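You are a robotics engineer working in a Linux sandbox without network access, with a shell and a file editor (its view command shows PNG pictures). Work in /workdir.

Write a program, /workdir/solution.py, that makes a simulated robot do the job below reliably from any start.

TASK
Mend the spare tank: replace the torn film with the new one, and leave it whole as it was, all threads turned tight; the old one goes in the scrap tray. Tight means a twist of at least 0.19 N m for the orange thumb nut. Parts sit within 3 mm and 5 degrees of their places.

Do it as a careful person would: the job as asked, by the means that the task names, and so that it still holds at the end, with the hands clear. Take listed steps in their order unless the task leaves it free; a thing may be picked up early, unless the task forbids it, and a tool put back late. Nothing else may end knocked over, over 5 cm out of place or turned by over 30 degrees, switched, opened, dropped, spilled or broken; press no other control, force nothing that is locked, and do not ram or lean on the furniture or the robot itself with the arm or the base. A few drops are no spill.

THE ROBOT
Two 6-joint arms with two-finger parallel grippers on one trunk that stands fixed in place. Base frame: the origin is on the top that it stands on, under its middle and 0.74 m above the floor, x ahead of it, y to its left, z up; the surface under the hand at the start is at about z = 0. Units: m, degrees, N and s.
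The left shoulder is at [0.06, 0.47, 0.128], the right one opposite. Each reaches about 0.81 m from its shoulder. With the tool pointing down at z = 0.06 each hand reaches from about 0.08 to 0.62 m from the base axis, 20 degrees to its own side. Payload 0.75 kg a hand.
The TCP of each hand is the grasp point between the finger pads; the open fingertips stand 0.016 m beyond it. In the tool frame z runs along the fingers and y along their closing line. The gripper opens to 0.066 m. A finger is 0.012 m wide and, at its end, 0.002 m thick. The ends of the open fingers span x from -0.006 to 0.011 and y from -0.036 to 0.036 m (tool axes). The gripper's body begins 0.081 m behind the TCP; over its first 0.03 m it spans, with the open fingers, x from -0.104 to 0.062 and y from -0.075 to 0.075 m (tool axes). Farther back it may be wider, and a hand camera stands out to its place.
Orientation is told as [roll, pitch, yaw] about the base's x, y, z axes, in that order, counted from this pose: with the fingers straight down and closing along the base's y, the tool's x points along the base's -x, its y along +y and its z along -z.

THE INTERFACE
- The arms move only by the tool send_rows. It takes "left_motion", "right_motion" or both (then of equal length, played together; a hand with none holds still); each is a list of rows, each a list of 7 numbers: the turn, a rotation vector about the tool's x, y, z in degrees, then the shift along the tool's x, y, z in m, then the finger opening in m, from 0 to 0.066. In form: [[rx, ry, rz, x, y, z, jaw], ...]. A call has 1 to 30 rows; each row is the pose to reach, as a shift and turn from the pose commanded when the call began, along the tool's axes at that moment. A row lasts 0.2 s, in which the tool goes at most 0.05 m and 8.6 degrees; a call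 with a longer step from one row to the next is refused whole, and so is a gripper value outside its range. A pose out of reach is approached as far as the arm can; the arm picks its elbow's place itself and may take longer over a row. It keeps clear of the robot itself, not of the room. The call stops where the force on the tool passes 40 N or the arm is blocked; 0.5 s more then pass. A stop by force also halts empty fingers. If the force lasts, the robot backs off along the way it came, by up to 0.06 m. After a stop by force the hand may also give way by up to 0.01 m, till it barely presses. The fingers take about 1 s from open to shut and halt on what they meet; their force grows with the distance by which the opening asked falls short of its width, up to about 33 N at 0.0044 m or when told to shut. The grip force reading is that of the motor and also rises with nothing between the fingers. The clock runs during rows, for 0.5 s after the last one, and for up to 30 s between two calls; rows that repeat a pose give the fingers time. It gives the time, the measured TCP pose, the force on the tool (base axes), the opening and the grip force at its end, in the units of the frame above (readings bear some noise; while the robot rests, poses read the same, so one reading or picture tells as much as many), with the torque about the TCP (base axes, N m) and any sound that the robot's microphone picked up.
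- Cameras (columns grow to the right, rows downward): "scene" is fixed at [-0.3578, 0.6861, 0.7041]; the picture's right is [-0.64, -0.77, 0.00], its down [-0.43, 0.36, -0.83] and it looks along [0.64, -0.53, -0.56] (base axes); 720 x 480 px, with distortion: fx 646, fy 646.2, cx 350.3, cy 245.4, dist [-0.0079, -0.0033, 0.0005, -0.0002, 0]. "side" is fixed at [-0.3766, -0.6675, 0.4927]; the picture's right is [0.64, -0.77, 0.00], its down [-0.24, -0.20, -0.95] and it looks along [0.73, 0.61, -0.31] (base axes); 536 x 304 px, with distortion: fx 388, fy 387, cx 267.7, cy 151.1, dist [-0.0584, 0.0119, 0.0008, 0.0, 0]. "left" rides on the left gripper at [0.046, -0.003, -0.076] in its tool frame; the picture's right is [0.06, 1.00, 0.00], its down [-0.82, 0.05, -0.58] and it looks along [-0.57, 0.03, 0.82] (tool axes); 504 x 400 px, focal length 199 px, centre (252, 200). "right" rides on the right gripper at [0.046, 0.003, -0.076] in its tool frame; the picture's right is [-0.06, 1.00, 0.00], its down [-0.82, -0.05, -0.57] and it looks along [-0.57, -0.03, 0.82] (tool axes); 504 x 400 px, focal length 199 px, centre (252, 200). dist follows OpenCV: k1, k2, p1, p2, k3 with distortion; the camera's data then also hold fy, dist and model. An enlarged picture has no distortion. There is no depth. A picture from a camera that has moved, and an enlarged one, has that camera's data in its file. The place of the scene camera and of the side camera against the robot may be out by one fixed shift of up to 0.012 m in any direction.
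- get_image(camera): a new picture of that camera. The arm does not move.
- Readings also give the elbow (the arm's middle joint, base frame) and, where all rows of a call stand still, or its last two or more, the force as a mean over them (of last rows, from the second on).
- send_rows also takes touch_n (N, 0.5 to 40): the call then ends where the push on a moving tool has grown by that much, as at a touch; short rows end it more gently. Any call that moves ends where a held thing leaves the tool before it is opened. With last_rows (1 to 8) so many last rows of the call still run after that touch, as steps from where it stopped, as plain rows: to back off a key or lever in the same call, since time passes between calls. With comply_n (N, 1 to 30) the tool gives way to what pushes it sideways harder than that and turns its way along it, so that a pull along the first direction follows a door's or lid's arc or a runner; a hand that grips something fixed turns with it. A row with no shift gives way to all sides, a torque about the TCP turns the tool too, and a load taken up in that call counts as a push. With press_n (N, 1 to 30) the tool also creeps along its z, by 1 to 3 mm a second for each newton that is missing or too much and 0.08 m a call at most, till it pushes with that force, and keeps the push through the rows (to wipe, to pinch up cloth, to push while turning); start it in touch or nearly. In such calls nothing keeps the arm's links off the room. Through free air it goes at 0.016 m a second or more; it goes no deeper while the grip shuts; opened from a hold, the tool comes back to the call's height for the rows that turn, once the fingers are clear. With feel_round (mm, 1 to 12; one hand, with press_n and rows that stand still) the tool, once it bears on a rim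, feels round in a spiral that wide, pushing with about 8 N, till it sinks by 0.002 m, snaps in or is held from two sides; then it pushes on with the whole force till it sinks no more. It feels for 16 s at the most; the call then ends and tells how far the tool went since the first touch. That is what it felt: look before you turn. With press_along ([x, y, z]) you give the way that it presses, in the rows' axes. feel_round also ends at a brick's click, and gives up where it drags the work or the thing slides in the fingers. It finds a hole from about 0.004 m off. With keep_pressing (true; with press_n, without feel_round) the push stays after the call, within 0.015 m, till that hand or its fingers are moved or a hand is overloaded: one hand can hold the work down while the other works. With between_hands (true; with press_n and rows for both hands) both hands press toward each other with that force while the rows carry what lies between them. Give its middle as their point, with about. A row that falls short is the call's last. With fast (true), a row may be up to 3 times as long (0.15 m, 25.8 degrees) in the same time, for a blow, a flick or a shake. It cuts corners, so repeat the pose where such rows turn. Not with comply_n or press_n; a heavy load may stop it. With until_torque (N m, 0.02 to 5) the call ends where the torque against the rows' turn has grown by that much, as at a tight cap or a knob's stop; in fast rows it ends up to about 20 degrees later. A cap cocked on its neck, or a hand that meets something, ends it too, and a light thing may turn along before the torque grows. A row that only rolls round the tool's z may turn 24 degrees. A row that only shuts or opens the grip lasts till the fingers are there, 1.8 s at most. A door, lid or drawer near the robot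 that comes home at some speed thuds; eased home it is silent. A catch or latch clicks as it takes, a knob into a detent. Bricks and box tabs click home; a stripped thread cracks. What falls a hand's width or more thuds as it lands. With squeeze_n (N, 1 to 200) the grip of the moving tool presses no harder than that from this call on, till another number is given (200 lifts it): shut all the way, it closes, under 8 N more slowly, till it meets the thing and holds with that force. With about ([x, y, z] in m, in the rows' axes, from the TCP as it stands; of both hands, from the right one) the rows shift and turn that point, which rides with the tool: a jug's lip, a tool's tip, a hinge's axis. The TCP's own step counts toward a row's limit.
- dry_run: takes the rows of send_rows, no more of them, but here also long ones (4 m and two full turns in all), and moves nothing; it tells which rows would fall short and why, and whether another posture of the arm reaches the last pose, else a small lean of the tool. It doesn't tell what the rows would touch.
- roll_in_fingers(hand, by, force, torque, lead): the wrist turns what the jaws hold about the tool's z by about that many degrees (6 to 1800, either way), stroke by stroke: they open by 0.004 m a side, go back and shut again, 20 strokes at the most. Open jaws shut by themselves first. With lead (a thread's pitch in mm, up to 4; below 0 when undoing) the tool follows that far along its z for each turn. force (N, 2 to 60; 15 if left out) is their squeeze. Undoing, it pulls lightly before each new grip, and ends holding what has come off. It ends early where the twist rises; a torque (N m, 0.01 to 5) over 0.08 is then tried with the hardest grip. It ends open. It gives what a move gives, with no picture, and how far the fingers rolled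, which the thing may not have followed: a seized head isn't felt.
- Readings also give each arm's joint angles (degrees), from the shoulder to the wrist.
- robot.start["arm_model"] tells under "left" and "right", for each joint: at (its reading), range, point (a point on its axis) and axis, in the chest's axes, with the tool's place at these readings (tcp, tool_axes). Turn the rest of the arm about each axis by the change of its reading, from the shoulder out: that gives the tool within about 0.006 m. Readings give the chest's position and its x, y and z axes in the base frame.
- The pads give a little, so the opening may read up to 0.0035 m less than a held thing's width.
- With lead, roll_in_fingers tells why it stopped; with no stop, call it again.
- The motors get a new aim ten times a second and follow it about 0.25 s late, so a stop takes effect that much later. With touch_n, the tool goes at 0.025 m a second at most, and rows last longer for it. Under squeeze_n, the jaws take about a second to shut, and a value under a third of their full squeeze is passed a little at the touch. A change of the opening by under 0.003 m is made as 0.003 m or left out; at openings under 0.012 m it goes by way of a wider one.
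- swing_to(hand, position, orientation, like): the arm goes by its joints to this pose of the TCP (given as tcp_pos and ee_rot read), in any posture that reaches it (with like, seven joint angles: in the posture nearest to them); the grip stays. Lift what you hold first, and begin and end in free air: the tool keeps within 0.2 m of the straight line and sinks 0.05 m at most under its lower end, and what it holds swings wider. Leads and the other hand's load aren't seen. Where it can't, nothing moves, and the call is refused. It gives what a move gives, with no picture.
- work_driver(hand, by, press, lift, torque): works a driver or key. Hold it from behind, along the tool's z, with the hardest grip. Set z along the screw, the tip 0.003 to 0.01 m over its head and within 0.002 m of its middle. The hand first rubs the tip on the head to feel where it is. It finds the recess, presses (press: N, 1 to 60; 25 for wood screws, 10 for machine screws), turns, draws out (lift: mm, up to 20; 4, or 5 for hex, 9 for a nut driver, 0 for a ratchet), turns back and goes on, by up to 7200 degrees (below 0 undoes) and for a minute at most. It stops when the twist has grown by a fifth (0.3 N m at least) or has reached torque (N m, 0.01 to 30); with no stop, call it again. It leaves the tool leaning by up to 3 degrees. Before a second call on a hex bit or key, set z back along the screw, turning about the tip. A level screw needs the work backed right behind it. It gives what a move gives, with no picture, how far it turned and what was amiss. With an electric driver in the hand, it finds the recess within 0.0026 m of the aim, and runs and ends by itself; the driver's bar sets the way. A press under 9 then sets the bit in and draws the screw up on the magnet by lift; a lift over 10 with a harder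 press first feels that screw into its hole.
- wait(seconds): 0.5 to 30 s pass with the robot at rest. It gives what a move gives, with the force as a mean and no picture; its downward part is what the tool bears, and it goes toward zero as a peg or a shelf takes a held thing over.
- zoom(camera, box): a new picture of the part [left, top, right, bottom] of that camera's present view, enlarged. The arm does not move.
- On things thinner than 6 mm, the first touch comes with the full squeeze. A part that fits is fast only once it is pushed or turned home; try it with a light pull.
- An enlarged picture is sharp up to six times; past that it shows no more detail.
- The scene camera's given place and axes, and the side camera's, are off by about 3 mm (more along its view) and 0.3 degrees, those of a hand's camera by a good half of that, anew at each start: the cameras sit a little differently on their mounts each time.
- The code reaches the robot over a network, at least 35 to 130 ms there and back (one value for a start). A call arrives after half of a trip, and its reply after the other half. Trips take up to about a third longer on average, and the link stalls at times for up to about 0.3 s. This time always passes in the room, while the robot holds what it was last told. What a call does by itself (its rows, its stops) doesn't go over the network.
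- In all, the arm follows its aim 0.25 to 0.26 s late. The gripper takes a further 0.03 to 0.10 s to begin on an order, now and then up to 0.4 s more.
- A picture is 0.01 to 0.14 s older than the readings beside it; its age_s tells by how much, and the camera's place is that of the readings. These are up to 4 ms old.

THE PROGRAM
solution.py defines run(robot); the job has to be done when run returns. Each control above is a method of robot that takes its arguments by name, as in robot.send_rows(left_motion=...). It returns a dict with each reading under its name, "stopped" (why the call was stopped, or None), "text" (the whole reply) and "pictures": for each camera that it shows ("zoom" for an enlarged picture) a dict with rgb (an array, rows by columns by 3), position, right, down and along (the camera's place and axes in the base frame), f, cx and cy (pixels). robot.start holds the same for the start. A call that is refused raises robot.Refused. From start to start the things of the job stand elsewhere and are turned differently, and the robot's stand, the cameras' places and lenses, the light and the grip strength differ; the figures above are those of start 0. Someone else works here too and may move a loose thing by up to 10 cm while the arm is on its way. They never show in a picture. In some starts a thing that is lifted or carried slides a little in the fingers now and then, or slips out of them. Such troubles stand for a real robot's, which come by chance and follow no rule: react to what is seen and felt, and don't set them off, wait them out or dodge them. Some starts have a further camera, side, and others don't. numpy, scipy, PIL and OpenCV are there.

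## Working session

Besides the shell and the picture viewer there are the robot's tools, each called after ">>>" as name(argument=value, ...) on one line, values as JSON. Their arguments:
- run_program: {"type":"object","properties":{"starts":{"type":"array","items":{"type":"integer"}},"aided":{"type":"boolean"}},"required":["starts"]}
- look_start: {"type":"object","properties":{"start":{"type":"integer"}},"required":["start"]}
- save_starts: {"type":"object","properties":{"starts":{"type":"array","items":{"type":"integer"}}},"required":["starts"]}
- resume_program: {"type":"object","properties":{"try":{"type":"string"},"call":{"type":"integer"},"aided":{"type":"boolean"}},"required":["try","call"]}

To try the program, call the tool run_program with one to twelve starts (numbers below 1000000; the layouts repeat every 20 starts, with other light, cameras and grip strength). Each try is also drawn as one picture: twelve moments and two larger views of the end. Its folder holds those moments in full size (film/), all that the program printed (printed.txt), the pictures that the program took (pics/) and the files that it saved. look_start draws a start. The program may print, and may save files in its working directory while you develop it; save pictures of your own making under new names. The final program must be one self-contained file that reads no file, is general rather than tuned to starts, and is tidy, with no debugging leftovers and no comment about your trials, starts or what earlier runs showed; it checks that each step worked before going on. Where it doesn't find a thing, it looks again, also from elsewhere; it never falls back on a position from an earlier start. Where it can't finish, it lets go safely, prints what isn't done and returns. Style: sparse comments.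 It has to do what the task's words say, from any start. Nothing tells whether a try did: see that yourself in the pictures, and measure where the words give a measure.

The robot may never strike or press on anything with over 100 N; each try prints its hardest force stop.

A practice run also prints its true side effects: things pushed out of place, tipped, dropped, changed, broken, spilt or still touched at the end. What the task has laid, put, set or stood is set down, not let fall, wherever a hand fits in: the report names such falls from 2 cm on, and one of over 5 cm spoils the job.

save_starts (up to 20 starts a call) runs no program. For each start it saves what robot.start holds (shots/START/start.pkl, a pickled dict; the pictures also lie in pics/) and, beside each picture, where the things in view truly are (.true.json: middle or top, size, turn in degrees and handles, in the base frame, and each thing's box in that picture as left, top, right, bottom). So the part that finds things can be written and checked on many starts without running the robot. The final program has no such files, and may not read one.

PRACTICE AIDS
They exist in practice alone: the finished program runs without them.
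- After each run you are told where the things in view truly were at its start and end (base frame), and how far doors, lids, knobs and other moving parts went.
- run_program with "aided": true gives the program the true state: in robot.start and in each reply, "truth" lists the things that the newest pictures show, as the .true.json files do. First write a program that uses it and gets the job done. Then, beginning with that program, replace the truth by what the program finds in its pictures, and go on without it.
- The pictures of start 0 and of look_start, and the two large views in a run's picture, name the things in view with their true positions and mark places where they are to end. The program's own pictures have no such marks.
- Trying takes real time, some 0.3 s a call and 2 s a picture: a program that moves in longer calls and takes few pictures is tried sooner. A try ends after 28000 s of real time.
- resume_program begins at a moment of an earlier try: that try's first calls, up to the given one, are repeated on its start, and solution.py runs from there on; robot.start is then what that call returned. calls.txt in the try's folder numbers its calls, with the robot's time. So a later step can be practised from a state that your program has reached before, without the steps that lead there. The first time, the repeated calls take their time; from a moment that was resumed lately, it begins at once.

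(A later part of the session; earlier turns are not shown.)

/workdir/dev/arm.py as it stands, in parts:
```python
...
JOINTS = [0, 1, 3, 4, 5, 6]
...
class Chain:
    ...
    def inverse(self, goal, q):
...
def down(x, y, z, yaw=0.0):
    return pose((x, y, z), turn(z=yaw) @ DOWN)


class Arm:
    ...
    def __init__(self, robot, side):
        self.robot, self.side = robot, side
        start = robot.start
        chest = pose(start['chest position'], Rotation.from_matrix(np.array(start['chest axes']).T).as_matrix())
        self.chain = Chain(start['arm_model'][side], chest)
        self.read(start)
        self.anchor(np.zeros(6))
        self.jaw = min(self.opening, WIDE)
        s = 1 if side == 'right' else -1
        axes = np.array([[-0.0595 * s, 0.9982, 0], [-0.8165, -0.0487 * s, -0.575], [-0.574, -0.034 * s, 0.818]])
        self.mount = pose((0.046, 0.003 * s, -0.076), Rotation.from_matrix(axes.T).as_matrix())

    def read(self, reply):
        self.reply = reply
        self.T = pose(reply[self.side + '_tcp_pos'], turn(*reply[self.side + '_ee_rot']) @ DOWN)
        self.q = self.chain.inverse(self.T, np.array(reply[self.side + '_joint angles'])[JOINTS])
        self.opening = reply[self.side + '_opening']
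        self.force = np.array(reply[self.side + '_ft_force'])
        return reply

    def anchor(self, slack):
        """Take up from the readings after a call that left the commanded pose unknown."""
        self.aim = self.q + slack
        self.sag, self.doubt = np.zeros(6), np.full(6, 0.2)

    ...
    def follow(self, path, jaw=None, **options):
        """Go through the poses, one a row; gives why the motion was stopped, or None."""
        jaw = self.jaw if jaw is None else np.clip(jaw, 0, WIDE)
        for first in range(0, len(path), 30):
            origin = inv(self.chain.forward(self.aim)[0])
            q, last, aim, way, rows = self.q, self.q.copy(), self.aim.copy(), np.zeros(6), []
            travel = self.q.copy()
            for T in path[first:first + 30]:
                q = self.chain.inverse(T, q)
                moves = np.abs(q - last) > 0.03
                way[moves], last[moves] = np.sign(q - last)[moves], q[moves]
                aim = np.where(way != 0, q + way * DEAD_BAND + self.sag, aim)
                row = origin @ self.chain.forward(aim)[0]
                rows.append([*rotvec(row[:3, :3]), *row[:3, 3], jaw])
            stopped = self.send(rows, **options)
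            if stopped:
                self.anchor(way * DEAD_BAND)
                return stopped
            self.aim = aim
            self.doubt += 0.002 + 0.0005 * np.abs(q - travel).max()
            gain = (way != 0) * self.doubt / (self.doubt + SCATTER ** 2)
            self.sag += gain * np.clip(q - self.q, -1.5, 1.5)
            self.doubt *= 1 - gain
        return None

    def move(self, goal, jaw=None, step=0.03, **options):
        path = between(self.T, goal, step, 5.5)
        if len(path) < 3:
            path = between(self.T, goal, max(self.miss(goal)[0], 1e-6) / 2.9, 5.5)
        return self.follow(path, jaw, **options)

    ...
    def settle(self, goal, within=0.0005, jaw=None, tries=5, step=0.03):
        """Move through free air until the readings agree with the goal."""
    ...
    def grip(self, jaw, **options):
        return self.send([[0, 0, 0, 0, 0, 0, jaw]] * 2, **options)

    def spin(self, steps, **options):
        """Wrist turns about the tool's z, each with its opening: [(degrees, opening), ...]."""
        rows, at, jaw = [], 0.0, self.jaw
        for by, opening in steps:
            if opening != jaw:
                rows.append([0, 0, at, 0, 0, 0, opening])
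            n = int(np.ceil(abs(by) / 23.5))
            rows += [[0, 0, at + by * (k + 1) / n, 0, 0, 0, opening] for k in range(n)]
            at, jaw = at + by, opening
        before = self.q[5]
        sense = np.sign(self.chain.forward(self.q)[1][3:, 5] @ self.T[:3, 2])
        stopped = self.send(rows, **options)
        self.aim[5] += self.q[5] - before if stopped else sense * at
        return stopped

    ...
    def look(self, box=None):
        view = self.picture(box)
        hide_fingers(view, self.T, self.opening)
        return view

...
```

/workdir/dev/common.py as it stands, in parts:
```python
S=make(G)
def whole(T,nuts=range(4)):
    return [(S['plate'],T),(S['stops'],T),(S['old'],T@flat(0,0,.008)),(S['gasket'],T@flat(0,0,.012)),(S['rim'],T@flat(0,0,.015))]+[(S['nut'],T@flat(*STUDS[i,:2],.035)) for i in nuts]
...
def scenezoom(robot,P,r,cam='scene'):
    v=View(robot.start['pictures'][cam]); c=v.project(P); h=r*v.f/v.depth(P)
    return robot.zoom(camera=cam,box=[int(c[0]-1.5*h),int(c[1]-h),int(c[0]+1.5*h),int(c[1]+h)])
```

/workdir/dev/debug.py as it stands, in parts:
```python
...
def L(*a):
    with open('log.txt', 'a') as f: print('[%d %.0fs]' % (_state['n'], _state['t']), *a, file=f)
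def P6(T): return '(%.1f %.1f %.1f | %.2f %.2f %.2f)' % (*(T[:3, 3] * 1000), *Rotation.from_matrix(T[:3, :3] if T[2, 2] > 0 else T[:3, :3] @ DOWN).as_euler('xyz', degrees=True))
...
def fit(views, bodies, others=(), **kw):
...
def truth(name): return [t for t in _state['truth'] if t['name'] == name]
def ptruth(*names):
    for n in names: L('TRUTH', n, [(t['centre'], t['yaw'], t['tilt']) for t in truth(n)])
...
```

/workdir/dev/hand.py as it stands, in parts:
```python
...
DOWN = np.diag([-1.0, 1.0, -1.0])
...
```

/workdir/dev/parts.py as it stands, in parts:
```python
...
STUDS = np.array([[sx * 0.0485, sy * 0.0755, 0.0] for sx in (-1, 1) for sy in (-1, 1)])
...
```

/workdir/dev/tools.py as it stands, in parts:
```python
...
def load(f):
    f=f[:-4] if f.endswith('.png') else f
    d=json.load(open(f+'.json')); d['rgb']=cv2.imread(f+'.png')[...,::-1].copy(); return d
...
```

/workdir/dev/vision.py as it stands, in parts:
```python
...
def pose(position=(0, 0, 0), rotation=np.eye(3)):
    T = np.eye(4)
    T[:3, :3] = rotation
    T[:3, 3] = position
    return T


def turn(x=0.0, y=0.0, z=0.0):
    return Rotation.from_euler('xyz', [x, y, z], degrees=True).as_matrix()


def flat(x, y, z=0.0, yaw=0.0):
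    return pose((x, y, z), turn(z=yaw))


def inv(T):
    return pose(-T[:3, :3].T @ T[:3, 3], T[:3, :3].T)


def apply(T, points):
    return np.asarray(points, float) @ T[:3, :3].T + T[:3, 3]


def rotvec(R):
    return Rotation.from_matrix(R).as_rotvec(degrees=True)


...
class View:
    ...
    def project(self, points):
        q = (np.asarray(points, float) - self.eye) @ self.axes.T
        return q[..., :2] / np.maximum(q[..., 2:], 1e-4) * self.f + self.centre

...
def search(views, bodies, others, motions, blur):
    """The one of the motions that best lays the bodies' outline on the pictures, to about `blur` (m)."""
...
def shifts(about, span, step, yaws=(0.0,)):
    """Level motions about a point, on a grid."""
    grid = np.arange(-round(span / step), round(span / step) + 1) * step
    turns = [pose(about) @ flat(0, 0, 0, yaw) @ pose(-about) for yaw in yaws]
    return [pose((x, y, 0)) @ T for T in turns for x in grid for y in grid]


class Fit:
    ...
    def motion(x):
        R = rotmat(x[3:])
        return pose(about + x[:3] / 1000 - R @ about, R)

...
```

```bash
cd /workdir; cat dev/debug.py dev/common.py dev/exp4.py dev/build.sh dev/tools.py dev/mont.py
```

```text
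# ======== development hooks ========
import pickle, os, time, traceback
np.set_printoptions(precision=4, suppress=True, linewidth=170)
_LOG = []
_state = dict(n=0, fits=0, t=0)
def L(*a):
    with open('log.txt', 'a') as f: print('[%d %.0fs]' % (_state['n'], _state['t']), *a, file=f)
def P6(T): return '(%.1f %.1f %.1f | %.2f %.2f %.2f)' % (*(T[:3, 3] * 1000), *Rotation.from_matrix(T[:3, :3] if T[2, 2] > 0 else T[:3, :3] @ DOWN).as_euler('xyz', degrees=True))
def draw(view, bodies, others=(), s=1.5, edges=None):
    im = cv2.resize(np.clip(view.rgb * 1.2, 0, 255).astype(np.uint8)[..., ::-1], None, fx=s, fy=s, interpolation=cv2.INTER_CUBIC)
    cs, _ = cv2.findContours(cv2.resize(view.hidden, None, fx=s, fy=s, interpolation=cv2.INTER_NEAREST), cv2.RETR_LIST, cv2.CHAIN_APPROX_NONE)
    cv2.drawContours(im, cs, -1, (255, 255, 0), 1)
    if not bodies: return im
    P, N, a, b = (edges or outline)(view, bodies, list(others))
    if len(P) == 0: return im
    px = view.project(P); seen, q = find_edges(view, P, N, a, b, 2)
    for p, e, qq in zip(px, seen, q):
        cv2.circle(im, tuple(((p + .5) * s * 16 - 8).astype(int)), 14, (0, 255, 0) if qq > .25 and norm(p - e) < 1 else (255, 0, 255), -1, cv2.LINE_AA, 4)
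    return im
_fit = fit
def fit(views, bodies, others=(), **kw):
    r = _fit(views, bodies, others, **kw)
    _state['fits'] += 1
    import inspect
    who = '<'.join(f.function for f in inspect.stack()[1:4])
    name = 'f%03d_%04d' % (_state['fits'], _state['n'])
    L('fit', name, who, 'pose', P6(r.motion @ bodies[0][1]), 'n', r.matched, 'share %.2f' % r.share, 'sd', r.spread.round(2))
    if DRAW:
        ims = [draw(v, [(s, r.motion @ T) for s, T in bodies], others, edges=kw.get('edges')) for v in views]
        h = max(i.shape[0] for i in ims)
        cv2.imwrite(name + '.jpg', np.hstack([cv2.copyMakeBorder(i, 0, h - i.shape[0], 0, 0, cv2.BORDER_CONSTANT) for i in ims]))
    return r
DRAW = False
def _enc(o):
    out = {k: v for k, v in o.items() if k != 'pictures'}
    out['pictures'] = {c: dict(p, rgb=cv2.imencode('.png', p['rgb'])[1]) for c, p in o.get('pictures', {}).items()}
    return out
def _dec(o):
    return dict(o, pictures={c: dict(p, rgb=cv2.imdecode(p['rgb'], 1)) for c, p in o['pictures'].items()})
class _Spy:
    def __init__(self, robot):
        self._r = robot; self.start = robot.start; self.Refused = robot.Refused; self._old = []
        if RESUME:
            old, start = pickle.load(open('/workdir/runs/%s/log.pkl' % RESUME[0], 'rb'))
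            self._old = old[:RESUME[1]]; self.start = _dec(start)
    def __getattr__(self, name):
        def call(**kw):
            global DRAW
            _state['n'] += 1
            DRAW = _state['n'] >= len(self._old) or DRAW_ALL
            if _state['n'] <= len(self._old):
                oname, okw, o = self._old[_state['n'] - 1]
                assert oname == name and ('left_motion' in kw) == ('left_motion' in okw), ('replay diverged', _state['n'], name, oname)
                o = _dec(o); kw = okw
            else:
                try: o = getattr(self._r, name)(**kw)
                except self._r.Refused as e:
                    L('REFUSED', name, str(e)[:300], kw); raise
            _state['t'] = o.get('time_s', _state['t']); _state['truth'] = o.get('truth', _state.get('truth'))
            _LOG.append((name, kw, _enc(o)))
            if name in ('get_image', 'zoom'): return o
            side = kw.get('hand') or ('left' if 'left_motion' in kw else 'right')
            extra = [l for l in o['text'].split('\n') if not l.startswith(('left', 'right', 'chest', 'time_s'))]
            opts = {k: v for k, v in kw.items() if not k.endswith('_motion') and k != 'hand'}
            if side + '_tcp_pos' in o:
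                L(name[:4], side[0], len(kw.get(side + '_motion', [])), opts or '', (np.array(o[side + '_tcp_pos']) * 1000).round(1), o[side + '_ee_rot'], 'F', o[side + '_ft_force'], 'Tz', o[side + '_wrist_torque'][2], 'op %.1f' % (o[side + '_opening'] * 1000), o[side + '_grip_force'], o['stopped'] or '', ' | '.join(extra))
            else: L(name, o['text'][:300])
            return o
        return call
def truth(name): return [t for t in _state['truth'] if t['name'] == name]
def ptruth(*names):
    for n in names: L('TRUTH', n, [(t['centre'], t['yaw'], t['tilt']) for t in truth(n)])
_run = run
def run(robot):
    spy = _Spy(robot)
    _state['truth'] = spy.start.get('truth')
    t0 = time.time()
    try: _run(spy)
    except Exception:
        L(traceback.format_exc()); raise
    finally:
        L('real time %.0f, cpu %.0f' % (time.time() - t0, time.process_time()))
        pickle.dump((_LOG, _enc(spy.start)), open('log.pkl', 'wb'))
DRAW_ALL = False

S=make(G)
def whole(T,nuts=range(4)):
    return [(S['plate'],T),(S['stops'],T),(S['old'],T@flat(0,0,.008)),(S['gasket'],T@flat(0,0,.012)),(S['rim'],T@flat(0,0,.015))]+[(S['nut'],T@flat(*STUDS[i,:2],.035)) for i in nuts]
def track(a,T,nuts=range(4),box=None):
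    v=[a.look(box)]
    T=search(v,whole(T,nuts),[],shifts(T[:3,3],.012,.0015),.0015)@T
    return fit(v,whole(T,nuts),reaches=(4,2,1,1)).motion@T,v
def scenezoom(robot,P,r,cam='scene'):
    v=View(robot.start['pictures'][cam]); c=v.project(P); h=r*v.f/v.depth(P)
    return robot.zoom(camera=cam,box=[int(c[0]-1.5*h),int(c[1]-h),int(c[0]+1.5*h),int(c[1]+h)])

def run(robot):
    c=truth('steel bottom plate')[0]['centre']; T=flat(c[0],c[1])
    Lf,R=Arm(robot,'left'),Arm(robot,'right')
    home={'left':down(.2,.3,.2),'right':down(.2,-.22,.2)}
    for a in (Lf,R): a.move(home[a.side]); a.calibrate()
    on=[0,1,2,3]
    spots={0:(.1,-.12),2:(.17,-.12),1:(.17,.22),3:(.24,.22)}
    for i in (0,2,1,3):
        a=R if i in(0,2) else Lf
        y0=-90 if a is R else -150
        yl=45 if a is R else -45
        a.settle(down(*apply(T,STUDS[i])[:2],.1,yl),.002); T,v=track(a,T,on)
        N=T@flat(*STUDS[i,:2],.035)
        a.settle(N@down(0,0,.045,y0),.002,jaw=.04); T,v=track(a,T,on); N=T@flat(*STUDS[i,:2],.035)
        a.settle(N@down(0,0,.019,y0),.001,step=.005)
        for k in range(11):
            a.spin([(-240,0.0),(240,.034)])
            g=N@down(0,0,.019+min(.006,.00064*(k+1)),y0)
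            if a.miss(g)[0]>.0015: a.move(g)
        on.remove(i)
        a.grip(0.0)
        a.move(g@flat(0,0,-.025),step=.003)
        v=[a.look((190,120,315,220))]
        H=fit(v,[(S['nut'],a.T@inv(down(0,0,.019)))],sure_of=(2,2,3,1,1,.1)).motion@a.T@inv(down(0,0,.019))
        L('tool in nut',P6(inv(H)@a.T)); ptruth('orange thumb nut')
        if i==0: scenezoom(robot,N[:3,3]+[0,0,.015],.03)
        a.move(down(*spots[i],.08,0)); a.move(down(*spots[i],.028,0))
        a.move(down(*spots[i],.008,0),step=.002,touch_n=4)
        a.grip(.04); a.move(down(*spots[i],.1,0),jaw=.066); ptruth('orange thumb nut')
        if i in (2,3): a.move(home[a.side])
    a=Lf
    def obs():
        R.look(); R.look((170,140,330,270))
    R.settle(down(c[0],c[1]-.2,.08,90),.002); obs()
    for name,tn,off,z,yaw,spot,zs in (('rim','black tank rim',(-.0485,0),.039,-90,(-.06,.2,0),.024),('gasket','red gasket',(-.0655,0),.034,-90,(.03,.24,0),.022),('old','torn film',(0,.0925),.03,0,(.365,.43,0),.026)):
        def body(T): return whole(T,[])[:{'rim':5,'gasket':4,'old':3}[name]]
        a.settle(T@down(*off,.1,yaw),.002,jaw=.035)
        v=[a.look()]; T=search(v,body(T),[],shifts(T[:3,3],.012,.0015),.0015)@T; T=fit(v,body(T)).motion@T
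        a.settle(T@down(*off,z,yaw),.001,step=.01)
        a.grip(0.0); a.look()
        P0=a.T.copy()
        a.move(pose((0,0,.055))@P0,step=.003); a.look(); obs(); ptruth(tn,'steel bottom plate')
        scenezoom(robot,T[:3,3]+[0,0,.03],.08)
        g=flat(spot[0],spot[1])@down(*off,.09,yaw)
        a.move(g); obs(); a.move(pose((0,0,zs+.012-.09))@g); ptruth(tn)
        a.move(pose((0,0,zs-.015-.09))@g,step=.002,touch_n=4); a.grip(.035); a.move(g); a.look(); ptruth(tn)
    a.move(home['left'])
    scenezoom(robot,T[:3,3]+[0,0,.02],.07); scenezoom(robot,apply(T,STUDS[1])+[0,0,.025],.03)
    R.look((200,150,300,230))
#!/bin/bash
# [RESUME="'dir',n"] build.sh main.py : dev build with hooks
cd /workdir/dev; cat vision.py parts.py hand.py arm.py "$@" debug.py > ../solution.py; echo "RESUME = ($RESUME)" >> ../solution.py; python3 -m py_compile ../solution.py
import json,sys,os,glob
sys.path.insert(0,'/workdir/dev')
exec(open('/workdir/dev/vision.py').read()); exec(open('/workdir/dev/parts.py').read())
from mont import mont
np.set_printoptions(precision=4,suppress=True,linewidth=150)
def load(f):
    f=f[:-4] if f.endswith('.png') else f
    d=json.load(open(f+'.json')); d['rgb']=cv2.imread(f+'.png')[...,::-1].copy(); return d
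def draw(view,bodies,others=(),s=2,found=True):
    im=cv2.resize(np.clip(view.rgb*1.2,0,255).astype(np.uint8)[...,::-1],None,fx=s,fy=s,interpolation=cv2.INTER_CUBIC)
    cs,_=cv2.findContours(cv2.resize(view.hidden,None,fx=s,fy=s,interpolation=cv2.INTER_NEAREST),cv2.RETR_LIST,cv2.CHAIN_APPROX_NONE)
    cv2.drawContours(im,cs,-1,(255,255,0),1)
    if not bodies: return im
    P,N,a,b=outline(view,bodies,list(others))
    if len(P)==0: return im
    px=view.project(P); seen,q=find_edges(view,P,N,a,b,2)
    for p,e,qq in zip(px,seen,q):
        cv2.circle(im,tuple(((p+.5)*s*16-8).astype(int)),20,(0,255,0) if qq>.25 and norm(p-e)<1 else (255,0,255),-1,cv2.LINE_AA,4)
    return im
def whole(S,T):
    return [(S['stops'],T),(S['plate'],T),(S['old'],T@flat(0,0,.008)),(S['gasket'],T@flat(0,0,.012)),(S['rim'],T@flat(0,0,.015))]+[(S['nut'],T@flat(x,y,.035)) for x,y,_ in STUDS]
exec(open('/workdir/dev/hand.py').read())
import pickle
MOUNT={'right':pose([.046,.003,-.076],Rotation.from_matrix(np.array([[-.0595,.9982,0],[-.8165,-.0487,-.575],[-.574,-.034,.818]]).T).as_matrix()),
'left':pose([.046,-.003,-.076],Rotation.from_matrix(np.array([[.0595,.9982,0],[-.8165,.0487,-.575],[-.574,.034,.818]]).T).as_matrix())}
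def tcp(o,side): return pose(o[side+'_tcp_pos'],turn(*o[side+'_ee_rot'])@DOWN)
def hview(pic,T,mount,opening=None):
    v=View(pic); C=T@mount; v.eye=C[:3,3]; v.axes=C[:3,:3].T
    if opening is not None: hide_fingers(v,T,opening)
    return v
exec(open('/workdir/dev/arm.py').read())
import sys,cv2,numpy as np,glob
def mont(files,out,cols=3,w=600,label=True):
    ims=[]
    for f in files:
        im=cv2.imread(f) if isinstance(f,str) else f
        h=int(w*0.8); s=min(w/im.shape[1],h/im.shape[0])
        im=cv2.resize(im,None,fx=s,fy=s,interpolation=cv2.INTER_AREA if s<1 else cv2.INTER_CUBIC)
        c=np.zeros((h,w,3),np.uint8); c[:im.shape[0],:im.shape[1]]=im[:h,:w]
        if label and isinstance(f,str): cv2.putText(c,f.split('/')[-1][:-4],(4,16),0,0.5,(0,255,255),1)
        ims.append(c)
    while len(ims)%cols: ims.append(np.zeros_like(ims[0]))
    cv2.imwrite(out,np.vstack([np.hstack(ims[i:i+cols]) for i in range(0,len(ims),cols)]))
if __name__=='__main__':
    mont(sys.argv[4:],sys.argv[1],int(sys.argv[2]),int(sys.argv[3]))
```

```bash
cd /workdir/runs/007_start0; awk -F'[][ ]' '$2>=145' log.txt | cut -c1-330 | head -70; ls pics | tail -40; ls *.jpg | tail -12
```

```text
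[145 412s] send l 9  [290.1 136.7  85.7] [0.1, 1.1, -146.8] F [1.1, -0.3, -0.5] Tz 0.0 op 25.8 33.1  
[146 412s] fit f014_0146 run<run<<module> pose (290.9 137.0 65.9 | 0.09 1.11 -146.80) n 34 share 0.87 sd [0.22 0.27 0.41 0.98 0.98 0.1 ]
[146 412s] tool in nut (0.5 -0.1 19.8 | 0.01 -0.01 0.00)
[146 412s] TRUTH orange thumb nut [([0.168, 0.221, 0.008], 28.0, 0), ([0.097, -0.116, 0.008], -34.0, 0), ([0.288, 0.136, 0.074], -120.0, 0), ([0.167, -0.117, 0.008], -97.0, 0)]
[147 418s] send l 27  [240.3 219.9  82.3] [-0.4, -0.5, -0.1] F [1.2, -2.1, -0.1] Tz -0.02 op 25.8 32.8  
[148 420s] send l 3  [239.4 218.8  27.5] [0.1, 0.5, 0.1] F [-1.2, -0.5, 0.6] Tz 0.02 op 25.8 33.2  
[149 421s] send l 10 {'touch_n': 4} [240.2 220.4  19.7] [0.2, 0.4, 0.0] F [-0.6, -0.1, -0.5] Tz -0.01 op 25.8 33.1 stopped in row 6 (left hand): the force on the tool changed by as much as was asked; the commanded pose now lies on the row's line, as far along as the tool got stopped in row 6 (left hand): the force on the tool ch
[150 423s] send l 2  [239.9 220.1  19.7] [0.1, 0.5, 0.0] F [0.8, 0.3, -0.8] Tz 0.02 op 39.8 0.0  
[151 424s] send l 3  [241.2 218.2 104.2] [-0.8, -0.5, 0.0] F [0.6, 0.4, -1.2] Tz -0.01 op 65.8 0.0  
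[151 424s] TRUTH orange thumb nut [([0.168, 0.221, 0.008], 28.0, 0), ([0.097, -0.116, 0.008], -34.0, 0), ([0.237, 0.219, 0.008], 27.0, 0), ([0.167, -0.117, 0.008], -97.0, 0)]
[152 426s] send l 5  [199.3 301.  199.9] [-0.5, -0.1, 0.0] F [0.3, -0.5, -1.8] Tz 0.02 op 65.8 0.1  
[153 430s] send r 17  [ 240.1 -139.8   77.6] [0.1, 0.6, 89.9] F [0.1, -1.3, -0.7] Tz -0.04 op 65.5 0.1  
[154 431s] send r 3  [ 239.9 -139.1   80.5] [0.2, -0.3, 90.2] F [0.0, 2.2, -0.4] Tz -0.02 op 65.5 0.0  
[157 435s] send l 17  [215.6  69.4  97.1] [1.4, 2.3, -83.1] F [1.3, 24.4, 5.1] Tz 0.72 op 34.7 0.0  
[158 437s] send l 3  [216.6  67.9  95.7] [1.3, 2.1, -83.7] F [1.6, 28.7, 3.0] Tz 0.86 op 34.7 0.0  
[159 438s] send l 3  [216.4  67.   96.8] [1.2, 1.7, -83.9] F [4.2, 27.0, 0.7] Tz 0.91 op 34.7 0.0  
[160 439s] send l 3  [215.6  65.4  97.6] [0.9, 1.3, -84.3] F [4.9, 28.6, -0.1] Tz 0.96 op 34.7 0.0  
[161 440s] send l 3  [166.6  36.5 103.1] [0.7, -2.2, -92.3] F [0.0, 0.9, 0.1] Tz 0.02 op 34.7 0.0  
[162 440s] fit f015_0162 run<run<<module> pose (243.6 64.8 1.3 | 0.38 -0.95 2.73) n 377 share 0.51 sd [0.2  0.22 0.34 0.27 0.36 0.13]
[163 443s] send l 8  [166.4  45.4  46.1] [0.6, -1.6, -91.7] F [-5.4, 2.8, 14.5] Tz 0.09 op 33.9 0.1  
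[164 444s] send l 4  [166.2  45.2  45.8] [1.1, -1.5, -91.5] F [-6.8, -0.8, 16.3] Tz 0.01 op 33.9 0.0  
[165 446s] send l 4  [166.4  45.1  45.7] [1.0, -1.6, -91.1] F [-5.5, -7.1, 16.3] Tz -0.11 op 33.9 0.2  
[166 447s] send l 4  [167.3  45.6  45.8] [1.0, -1.7, -90.9] F [-8.5, -7.6, 17.0] Tz -0.13 op 33.9 0.2  
[167 449s] send l 4  [167.4  45.7  45.8] [1.0, -1.7, -90.9] F [-8.7, -10.6, 18.1] Tz -0.22 op 33.6 0.1  
[168 450s] send l 2  [177.3  49.8  45.9] [0.8, -1.5, -89.2] F [-6.1, -10.0, 18.9] Tz 0.0 op 0.0 26.3  
[170 455s] send l 19  [196.2  71.4  72. ] [0.3, 3.8, -87.2] F [-1.4, 2.3, -7.1] Tz -0.02 op 0.0 26.1  
[173 455s] TRUTH black tank rim [([0.242, 0.062, 0.025], -90.0, 0)]
[173 455s] TRUTH steel bottom plate [([0.241, 0.061, 0.024], -90.0, 0)]
[175 458s] send l 12  [-94.6 202.5  79.6] [2.3, 0.7, -89.4] F [0.4, 2.0, 0.5] Tz -0.01 op 0.0 26.5  
[178 460s] send l 3  [-103.2  200.4   32. ] [1.0, 0.1, -89.6] F [-0.2, -0.4, 1.1] Tz 0.0 op 0.0 25.2  
[178 460s] TRUTH black tank rim [([0.242, 0.062, 0.025], -90.0, 0)]
[179 462s] send l 12 {'touch_n': 4} [-105.   199.4   16.8] [1.1, 0.3, -89.8] F [0.0, 1.0, 1.0] Tz 0.01 op 0.0 26.2 stopped in row 10 (left hand): the force on the tool changed by as much as was asked; the commanded pose now lies on the row's line, as far along as the tool got stopped in row 10 (left hand): the force on the tool 
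[180 464s] send l 2  [-102.6  198.7   17.1] [1.1, 0.4, -89.3] F [0.0, -0.6, -0.3] Tz 0.02 op 35.0 0.0  
[181 465s] send l 3  [-106.6  197.8   92.1] [-0.3, -0.6, -89.4] F [1.0, -0.9, -2.0] Tz 0.01 op 35.0 0.0  
[182 465s] TRUTH black tank rim [([0.242, 0.062, 0.025], -90.0, 0)]
[183 468s] send l 11  [173.2  62.3  94. ] [-0.4, 0.9, -87.2] F [-0.6, 1.6, -0.4] Tz 0.02 op 35.0 0.1  
[184 469s] send l 3  [174.8  61.1 100.3] [0.4, 0.7, -87.3] F [0.1, 0.8, -1.9] Tz 0.01 op 35.0 0.0  
[185 469s] fit f016_0185 run<run<<module> pose (244.9 67.3 3.4 | 1.05 -0.04 2.95) n 243 share 0.26 sd [0.14 0.3  0.34 0.31 0.47 0.1 ]
[186 472s] send l 7  [178.1  62.6  50.9] [-0.2, 0.7, -87.4] F [-3.6, 8.6, 24.5] Tz 0.22 op 34.4 0.1  
[187 473s] send l 3  [178.2  62.5  50.9] [0.0, 0.4, -87.2] F [-5.2, 9.8, 30.0] Tz 0.07 op 34.2 0.1  
[188 474s] send l 3  [177.9  62.3  50.9] [0.0, 0.4, -87.0] F [-0.5, -0.2, 1.4] Tz 0.02 op 35.0 0.1 stopped in row 3 (left hand): the force on the tool passed its limit at 45 N (the readings are from after the stop); the commanded pose is now the measured one stops so far: 1, the hardest at 45 N | stopped in row 3 (left hand): th
[189 476s] send l 2  [178.4  62.3  51. ] [-0.1, 0.3, -86.8] F [-0.1, -0.1, 0.2] Tz 0.04 op 0.0 25.7  stops so far: 1, the hardest at 45 N
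[191 480s] send l 19  [179.4  60.7 110.2] [0.1, -0.5, -86.8] F [0.0, -0.8, -2.1] Tz 0.03 op 0.0 25.5  stops so far: 1, the hardest at 45 N
[194 480s] TRUTH red gasket [([0.241, 0.061, 0.021], -90.0, 0)]
[194 480s] TRUTH steel bottom plate [([0.241, 0.061, 0.024], -90.0, 0)]
[196 484s] send l 10  [-33.6 239.4  89.1] [0.9, -0.9, -90.5] F [-0.9, -2.5, -0.3] Tz 0.02 op 0.0 26.0  stops so far: 1, the hardest at 45 N
[199 485s] send l 3  [-33.3 238.8  33.3] [0.8, 0.2, -89.9] F [-0.8, -0.5, 1.1] Tz 0.01 op 0.0 26.3  stops so far: 1, the hardest at 45 N
[199 485s] TRUTH red gasket [([0.241, 0.061, 0.021], -90.0, 0)]
[200 488s] send l 14 {'touch_n': 4} [-32.3 239.3  16.5] [0.8, 0.2, -89.8] F [0.5, 0.1, 0.4] Tz -0.01 op 0.0 25.5 stopped in row 11 (left hand): the force on the tool changed by as much as was asked; the commanded pose now lies on the row's line, as far along as the tool got stops so far: 1, the hardest at 45 N | stopped in row 1
[201 490s] send l 2  [-33.  240.4  16.6] [0.7, 0.5, -89.8] F [-1.3, -1.7, 0.4] Tz 0.01 op 35.0 0.0  stops so far: 1, the hardest at 45 N
[202 491s] send l 3  [-35.  242.4  93.4] [-0.3, -0.4, -90.3] F [0.3, 0.7, -0.9] Tz -0.06 op 35.0 0.0  stops so far: 1, the hardest at 45 N
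[203 491s] TRUTH red gasket [([0.241, 0.061, 0.021], -90.0, 0)]
[204 495s] send l 18  [240.1 158.1  94.6] [1.6, 1.8, 3.1] F [-1.5, 1.9, 0.9] Tz -0.03 op 35.0 0.0  stops so far: 1, the hardest at 45 N
[205 496s] send l 3  [240.  157.2 104.4] [1.1, 0.1, 3.3] F [-0.7, -0.1, -1.9] Tz -0.01 op 35.0 0.1  stops so far: 1, the hardest at 45 N
[206 496s] fit f017_0206 run<run<<module> pose (249.7 62.8 2.9 | 0.96 -1.73 2.91) n 218 share 0.19 sd [0.16 0.12 0.6  0.42 0.57 0.1 ]
[207 499s] send l 8  [241.2 151.3  50.2] [0.1, -1.6, 2.5] F [-7.0, 12.9, 35.1] Tz -0.23 op 32.8 0.1  stops so far: 1, the hardest at 45 N
[208 500s] send l 3  [241.3 152.   50.3] [0.2, -1.6, 2.6] F [-0.7, 2.4, 5.0] Tz 0.0 op 34.4 0.0 stopped in row 3 (left hand): the force on the tool passed its limit at 46 N (the readings are from after the stop); the commanded pose is now the measured one stops so far: 2, the hardest at 46 N | stopped in row 3 (left hand): the f
[209 502s] send l 2  [241.2 150.8  50.8] [-0.1, -1.5, 2.7] F [-0.8, -0.5, -0.9] Tz 0.02 op 0.0 26.2  stops so far: 2, the hardest at 46 N
[211 506s] send l 19  [242.1 149.5 109.6] [-0.8, -1.8, 2.4] F [-1.2, 0.5, -1.5] Tz 0.03 op 0.0 25.6  stops so far: 2, the hardest at 46 N
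[214 506s] TRUTH torn film [([0.241, 0.061, 0.018], -90.0, 0)]
[214 506s] TRUTH steel bottom plate [([0.241, 0.06, 0.024], -90.0, 0)]
[216 510s] send l 14  [363.3 514.9  79.4] [-2.2, 1.1, 0.1] F [-2.1, 0.2, 0.3] Tz 0.06 op 0.0 26.2  stops so far: 2, the hardest at 46 N
[219 512s] send l 3  [366.4 519.   37.5] [-1.1, 0.1, 0.2] F [-0.1, 0.5, 1.1] Tz -0.03 op 0.0 25.8  stops so far: 2, the hardest at 46 N
[219 512s] TRUTH torn film [([0.241, 0.061, 0.018], -90.0, 0)]
[220 515s] send l 14 {'touch_n': 4} [366.  518.7  20.4] [-1.1, 0.3, 0.3] F [-1.3, -0.1, -0.6] Tz -0.01 op 0.0 26.0 stopped in row 12 (left hand): the force on the tool changed by as much as was asked; the commanded pose now lies on the row's line, as far along as the tool got stops so far: 2, the hardest at 46 N | stopped in row
[221 516s] send l 2  [367.  518.   20.7] [-1.3, 0.0, 0.5] F [-0.3, -0.8, 3.9] Tz 0.08 op 34.7 0.1  stops so far: 2, the hardest at 46 N
[222 518s] send l 3  [366.6 521.6  94.2] [0.1, -1.3, -0.1] F [-0.2, 0.3, -0.6] Tz -0.02 op 35.0 0.1  stops so far: 2, the hardest at 46 N
[223 518s] TRUTH torn film [([0.241, 0.061, 0.018], -90.0, 0)]
[224 521s] send l 10  [200.2 303.9 192.9] [2.1, -0.7, -0.2] F [-1.7, 1.1, -0.7] Tz -0.02 op 35.0 0.1  stops so far: 2, the hardest at 46 N
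[227 521s] real time 680, cpu 5
231_left.json
231_left.png
233_left.json
233_left.png
234_right.json
234_right.png
235_zoom.json
235_zoom.png
236_zoom.json
236_zoom.png
238_right.json
238_right.png
239_zoom.json
239_zoom.png
244_left.json
244_left.png
248_left.json
248_left.png
252_left.json
252_left.png
254_left.json
254_left.png
255_right.json
255_right.png
256_zoom.json
256_zoom.png
257_zoom.json
257_zoom.png
259_right.json
259_right.png
260_zoom.json
260_zoom.png
265_left.json
265_left.png
267_zoom.json
267_zoom.png
268_zoom.json
268_zoom.png
269_zoom.json
269_zoom.png
f006_0045.jpg
f007_0048.jpg
f008_0073.jpg
f009_0082.jpg
f010_0084.jpg
f011_0110.jpg
f012_0118.jpg
f013_0120.jpg
f014_0146.jpg
f015_0162.jpg
f016_0185.jpg
f017_0206.jpg
```

```bash
cd /workdir/runs/007_start0; ls pics/*.png | tr '\n' ' '; ls; ls film
```

```text
pics/000_left.png pics/000_right.png pics/000_scene.png pics/000_side.png pics/002_zoom.png pics/004_zoom.png pics/009_right.png pics/012_right.png pics/050_zoom.png pics/052_zoom.png pics/062_right.png pics/066_right.png pics/099_zoom.png pics/109_left.png pics/111_left.png pics/143_zoom.png pics/152_left.png pics/154_left.png pics/184_zoom.png pics/194_right.png pics/195_zoom.png pics/201_left.png pics/209_left.png pics/211_left.png pics/212_right.png pics/213_zoom.png pics/214_zoom.png pics/216_right.png pics/217_zoom.png pics/222_left.png pics/226_left.png pics/231_left.png pics/233_left.png pics/234_right.png pics/235_zoom.png pics/236_zoom.png pics/238_right.png pics/239_zoom.png pics/244_left.png pics/248_left.png pics/252_left.png pics/254_left.png pics/255_right.png pics/256_zoom.png pics/257_zoom.png pics/259_right.png pics/260_zoom.png pics/265_left.png pics/267_zoom.png pics/268_zoom.png pics/269_zoom.png calls.txt
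f001_0002.jpg
f002_0004.jpg
f003_0008.jpg
f004_0010.jpg
f005_0036.jpg
f006_0045.jpg
f007_0048.jpg
f008_0073.jpg
f009_0082.jpg
f010_0084.jpg
f011_0110.jpg
f012_0118.jpg
f013_0120.jpg
f014_0146.jpg
f015_0162.jpg
f016_0185.jpg
f017_0206.jpg
film
film.png
log.pkl
log.txt
pics
printed.txt
solution.py
00_0s.png
01_28s.png
02_57s.png
03_80s.png
04_105s.png
05_136s.png
06_166s.png
07_215s.png
08_274s.png
09_340s.png
10_423s.png
11_521s.png
```

```bash
cd /workdir/runs/007_start0; python3 ../../dev/mont.py /tmp/m.png 3 600 pics/194_right.png pics/195_zoom.png pics/201_left.png pics/209_left.png pics/212_right.png pics/214_zoom.png pics/267_zoom.png pics/268_zoom.png pics/052_zoom.png
```

```text
(no output)
```

View /tmp/m.png

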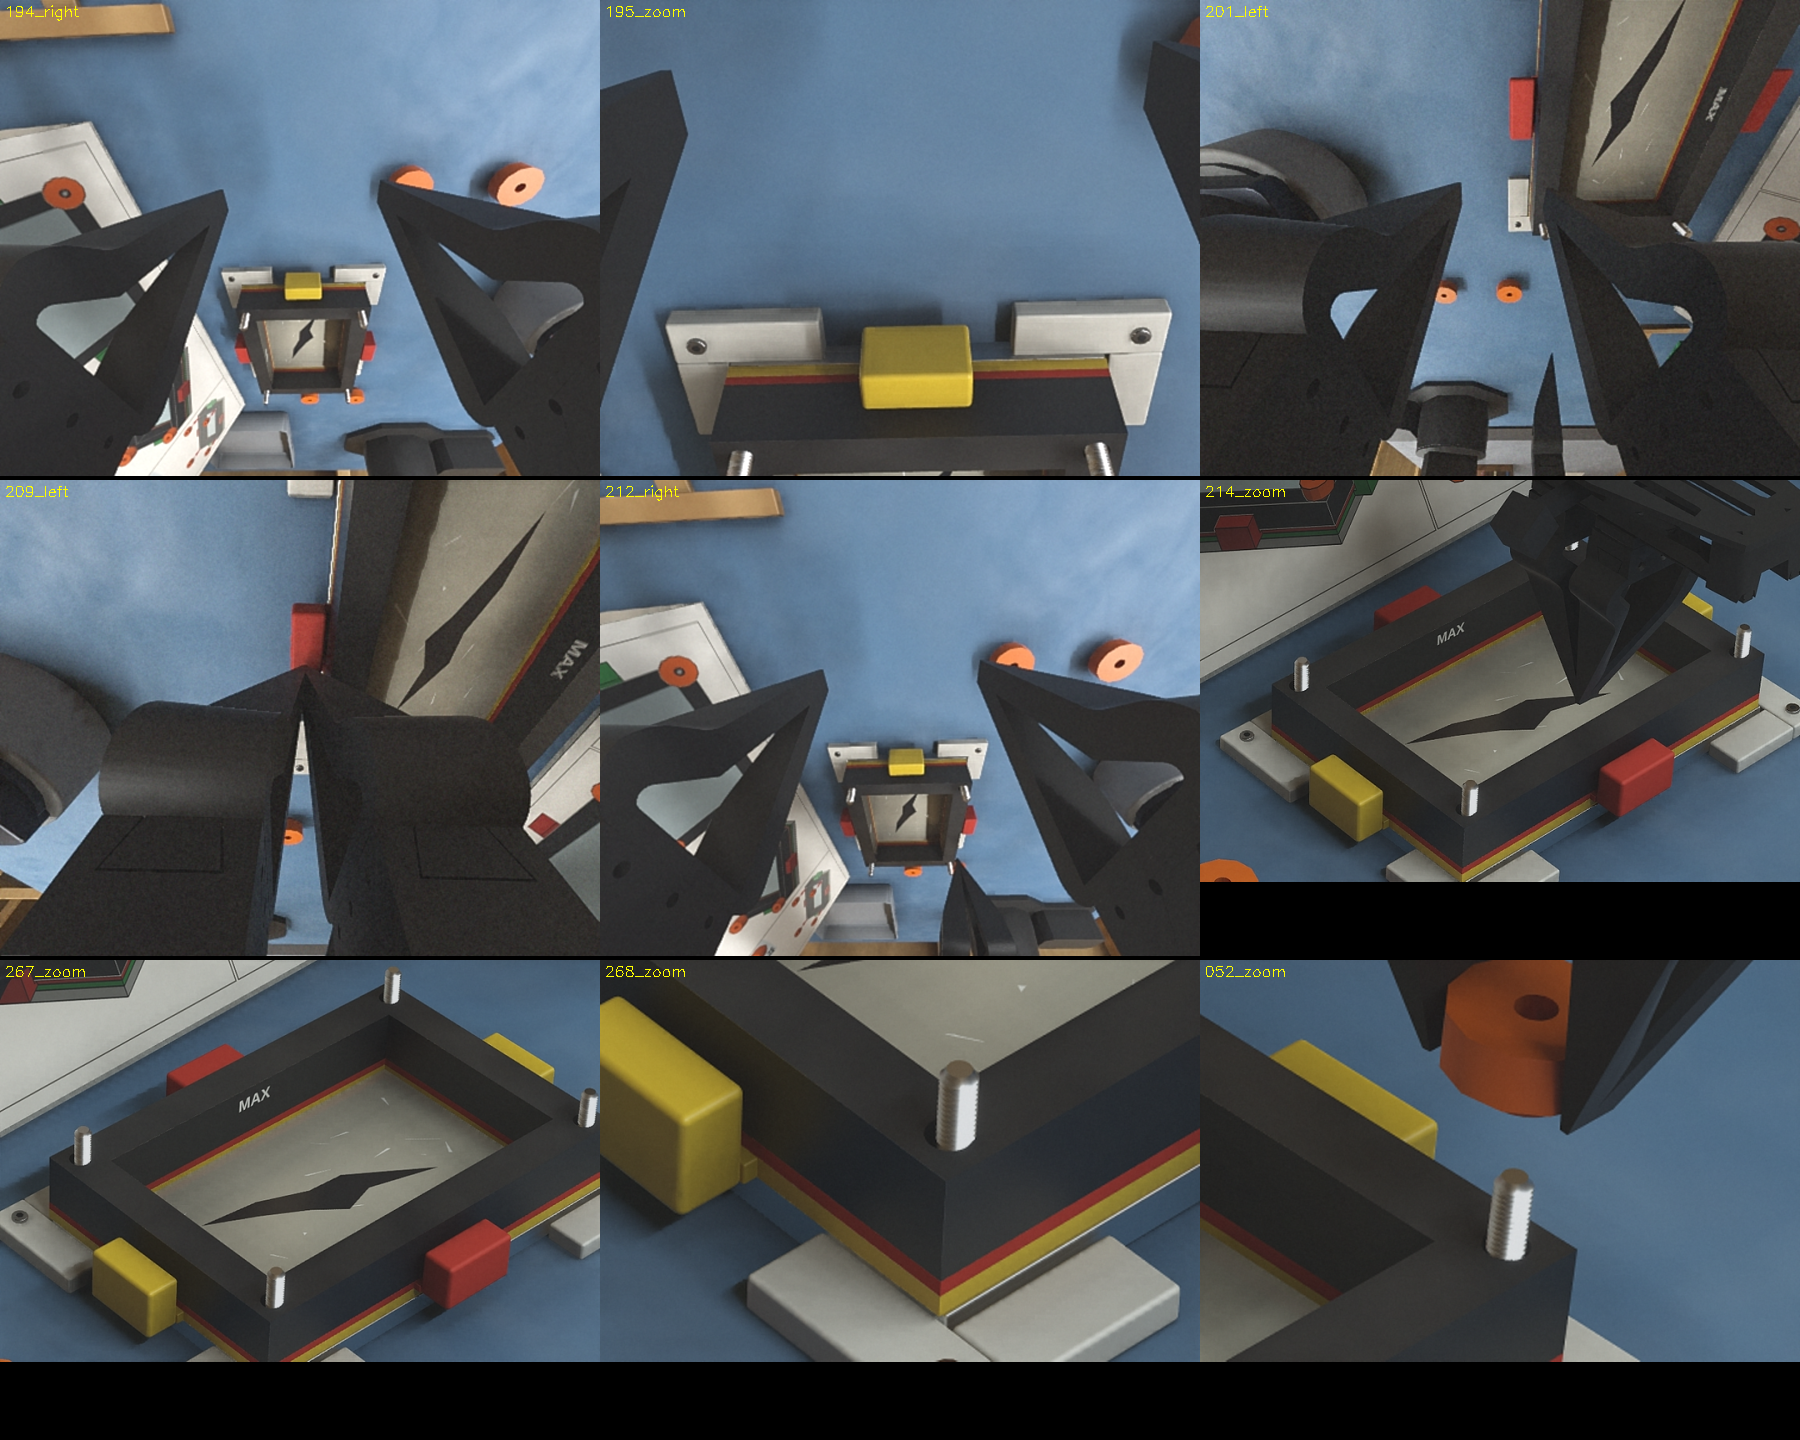

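```bash
cd /workdir; cat runs/007_start0/calls.txt | sed -n '148,156p'; python3 - <<'E'
import pickle
log,start=pickle.load(open('/workdir/runs/007_start0/log.pkl','rb'))
for t in start['truth']: print(t)
print(start.keys())
print(log[148][2]['text'])
E
```

```text
148 419.6 s send_rows
149 421.4 s send_rows
150 422.6 s send_rows
151 423.9 s send_rows
152 425.5 s send_rows
153 429.8 s send_rows
154 431.0 s send_rows
155 431.1 s get_image
156 431.3 s zoom
{'name': 'new film', 'centre': [0.47, -0.322, 0.01], 'size': [0.198, 0.112, 0.02], 'yaw': 95.0, 'tilt': 0, 'foot_top_z': [0.0, 0.02]}
{'name': 'red gasket', 'centre': [0.24, 0.06, 0.021], 'size': [0.166, 0.144, 0.018], 'yaw': -90.0, 'tilt': 0, 'foot_top_z': [0.012, 0.03]}
{'name': 'black tank rim', 'centre': [0.24, 0.06, 0.025], 'size': [0.166, 0.112, 0.02], 'yaw': -90.0, 'tilt': 0, 'foot_top_z': [0.015, 0.035]}
{'name': 'orange thumb nut', 'centre': [0.191, 0.136, 0.042], 'size': [0.027, 0.027, 0.015], 'yaw': -90.0, 'tilt': 0, 'foot_top_z': [0.035, 0.05]}
{'name': 'orange thumb nut', 'centre': [0.192, -0.015, 0.042], 'size': [0.027, 0.027, 0.015], 'yaw': -90.0, 'tilt': 0, 'foot_top_z': [0.035, 0.05]}
{'name': 'orange thumb nut', 'centre': [0.288, 0.136, 0.042], 'size': [0.027, 0.027, 0.015], 'yaw': -90.0, 'tilt': 0, 'foot_top_z': [0.035, 0.05]}
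{'name': 'orange thumb nut', 'centre': [0.289, -0.015, 0.042], 'size': [0.027, 0.027, 0.015], 'yaw': -90.0, 'tilt': 0, 'foot_top_z': [0.035, 0.05]}
{'name': 'torn film', 'centre': [0.24, 0.06, 0.018], 'size': [0.198, 0.112, 0.02], 'yaw': -90.0, 'tilt': 0, 'foot_top_z': [0.008, 0.028]}
{'name': 'scrap', 'top': [0.365, 0.43, 0.004], 'size': [0.254, 0.174], 'yaw': -90.0}
{'name': 'leaflet', 'centre': [0.449, 0.053, 0.133], 'size': [0.42, 0.193, 0.265], 'yaw': -87.0, 'tilt': 0, 'foot_top_z': [0.0, 0.265]}
{'name': 'steel bottom plate', 'centre': [0.24, 0.06, 0.024], 'size': [0.166, 0.112, 0.048], 'yaw': -90.0, 'tilt': 0, 'foot_top_z': [0.0, 0.048]}
{'name': 'wooden rest', 'centre': [0.35, -0.28, 0.004], 'size': [0.16, 0.1, 0.008], 'yaw': -90.0, 'tilt': 0, 'foot_top_z': [0.0, 0.008]}
{'name': 'scrap tray', 'centre': [0.365, 0.43, 0.015], 'size': [0.26, 0.18, 0.03], 'yaw': -90.0, 'tilt': 0, 'foot_top_z': [0.0, 0.03]}
dict_keys(['stopped', 'text', 'time_s', 'left_tcp_pos', 'left_ee_rot', 'left_ft_force', 'left_wrist_torque', 'left_opening', 'left_grip_force', 'left_joint angles', 'left_elbow', 'right_tcp_pos', 'right_ee_rot', 'right_ft_force', 'right_wrist_torque', 'right_opening', 'right_grip_force', 'right_joint angles', 'right_elbow', 'chest position', 'chest axes', 'truth', 'arm_model', 'pictures'])
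time_s: 421.4
left_tcp_pos: [0.2402, 0.2204, 0.0197]
left_ee_rot: [0.2, 0.4, 0.0]
left_ft_force: [-0.6, -0.1, -0.5]
left_wrist_torque: [-0.03, -0.02, -0.01]
left_opening: 0.0258
left_grip_force: 33.1
left_joint angles: [54.0, 5.4, 0.0, 126.9, 0.3, 48.2, 53.7]
left_elbow: [0.1112, 0.3989, 0.421]
right_tcp_pos: [0.201, -0.2208, 0.207]
right_ee_rot: [1.4, -0.8, -0.2]
right_ft_force: [-0.4, 0.6, 0.0]
right_wrist_torque: [-0.02, 0.02, 0.01]
right_opening: 0.0655
right_grip_force: 0.1
right_joint angles: [60.5, -14.6, 0.0, 109.7, 0.1, 83.3, 60.6]
right_elbow: [0.0511, -0.4849, 0.4331]
left joints allow a turn about the tool's z of: [230.0, -120.0]
chest position: [0.0001, -0.0, 0.1281]
chest axes: [[1.0, 0.0, 0.0], [0.0, 1.0, 0.0], [0.0, 0.0, 1.0]]
stopped in row 6 (left hand): the force on the tool changed by as much as was asked; the commanded pose now lies on the row's line, as far along as the tool got
```

```bash
cd /workdir/dev; python3 - <<'E'
s=open('arm.py').read()
s=s.replace("""        self.read(start)
        self.anchor""","""        self.bias, self.shift = np.eye(3), np.zeros(3)
        self.read(start)
        self.anchor""")
s=s.replace("""        self.T = pose(reply[self.side + '_tcp_pos'], turn(*reply[self.side + '_ee_rot']) @ DOWN)
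        self.q = self.chain.inverse(self.T, np.array(reply[self.side + '_joint angles'])[JOINTS])
""","""        self.raw = pose(reply[self.side + '_tcp_pos'], turn(*reply[self.side + '_ee_rot']) @ DOWN)
        self.q = self.chain.inverse(self.raw, np.array(reply[self.side + '_joint angles'])[JOINTS])
""")
s=s.replace("""    def anchor(self, slack):""","""    @property
    def T(self):
        \"\"\"Where the tool is: its readings, with the offset that its camera last found.\"\"\"
        return pose(self.raw[:3, 3] + self.shift, self.bias @ self.raw[:3, :3])

    def correct(self, motion):
        T = motion @ self.T
        self.bias, self.shift = T[:3, :3] @ self.raw[:3, :3].T, T[:3, 3] - self.raw[:3, 3]

    def anchor(self, slack):""")
s=s.replace("q = self.chain.inverse(T, q)\n                moves","q = self.chain.inverse(pose(T[:3, 3] - self.shift, self.bias.T @ T[:3, :3]), q)\n                moves")
s=s.replace("[3:, 5] @ self.T[:3, 2])","[3:, 5] @ self.raw[:3, 2])")
open('arm.py','w').write(s)
s=open('exp4.py').read()
head=s[:s.index("    a=Lf\n    def obs")]
tail='''    a=Lf; T=flat(c[0],c[1])
    def loc(a,B,box=None):
        v=[a.look(box)]; M=search(v,B,[],shifts(B[0][1][:3,3],.012,.0015),.0015)
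        M=fit(v,[(s,M@X) for s,X in B]).motion@M
        a.correct(inv(M)); L('bias',rotvec(a.bias),a.shift*1000)
    for name,tn,off,z,yaw,spot,zs in (('rim','black tank rim',(-.0485,.03),.039,-90,(-.04,.22,0),.024),('gasket','red gasket',(-.0655,0),.033,-90,(-.04,.22,0),.041),('old','torn film',(0,.0925),.03,0,(.365,.43,0),.026)):
        B=whole(T,[])[:{'rim':5,'gasket':4,'old':3}[name]]
        a.settle(T@down(*off,.09,yaw),.002,jaw=.03); loc(a,B)
        a.settle(T@down(*off,z+.025,yaw),.001); loc(a,B)
        a.settle(T@down(*off,z,yaw),.0007,step=.01); loc(a,B); L('at',P6(inv(T)@a.T))
        a.grip(0.0); a.look(); L('at',P6(inv(T)@a.T))
        P0=a.T.copy()
        for h in (.01,.02,.03,.04,.05):
            a.move(pose((0,0,h))@P0,step=.003); ptruth(tn,'steel bottom plate')
        a.look(); scenezoom(robot,T[:3,3]+[0,0,.04],.08)
        g=flat(spot[0],spot[1])@down(*off,.09,yaw)
        a.move(g); a.move(pose((0,0,zs+.012-.09))@g); ptruth(tn)
        a.move(pose((0,0,zs-.015-.09))@g,step=.002,touch_n=4); a.grip(.03); a.move(g); a.look(); ptruth(tn)
        F=flat(spot[0],spot[1])
        if name!='old':
            a.move(F@down(-.0485,.045,zs+.02,-90),jaw=.066); v=a.look(); p=v.project(apply(F,(-.0485,.0755,zs-.004 if name=='rim' else .023)))
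            a.look((p[0]-42,max(0,p[1]-33),p[0]+42,max(0,p[1]-33)+66)); a.move(g)
    a.move(T@down(0,.04,.12,-90),jaw=.066); a.look()
    a.move(T@down(-.0485,.06,.075,-90)); v=a.look(); p=v.project(apply(T,(-.0485,.0755,.02))); a.look((p[0]-63,max(0,p[1]-50),p[0]+63,max(0,p[1]-50)+100))
    a.move(home['left'])
    scenezoom(robot,T[:3,3]+[0,0,.02],.075); scenezoom(robot,apply(T,STUDS[1])+[0,0,.025],.03)
    scenezoom(robot,np.array([.42,.05,.14]),.17)
    n=truth('new film')[0]; F=flat(*n['centre'][:2],0,n['yaw']-90)
    a=R; a.move(F@down(0,0,.14,90),jaw=.066); loc(a,[(S['new'],F)])
    a.move(F@down(-.0485,-.045,.045,90)); v=a.look(); p=v.project(apply(F,(-.0485,-.0755,.004))); a.look((p[0]-42,max(0,p[1]-33),p[0]+42,max(0,p[1]-33)+66))
    a.move(F@down(0,-.0925,.07,0),jaw=.03); loc(a,[(S['new'],F)])
    a.settle(F@down(0,-.0925,.022,0),.001,step=.01); loc(a,[(S['new'],F)]); a.grip(0.0); a.look()
    a.move(F@down(0,-.0925,.09,0)); a.look(); ptruth('new film')
    a.settle(T@down(0,-.0925,.085,0),.001); a.look(); ptruth('new film'); scenezoom(robot,T[:3,3]+[0,0,.04],.08)
'''
open('exp5.py','w').write(head+tail)
E
RESUME="'007_start0',152" ./build.sh common.py exp5.py
```

```text
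(no output)
```

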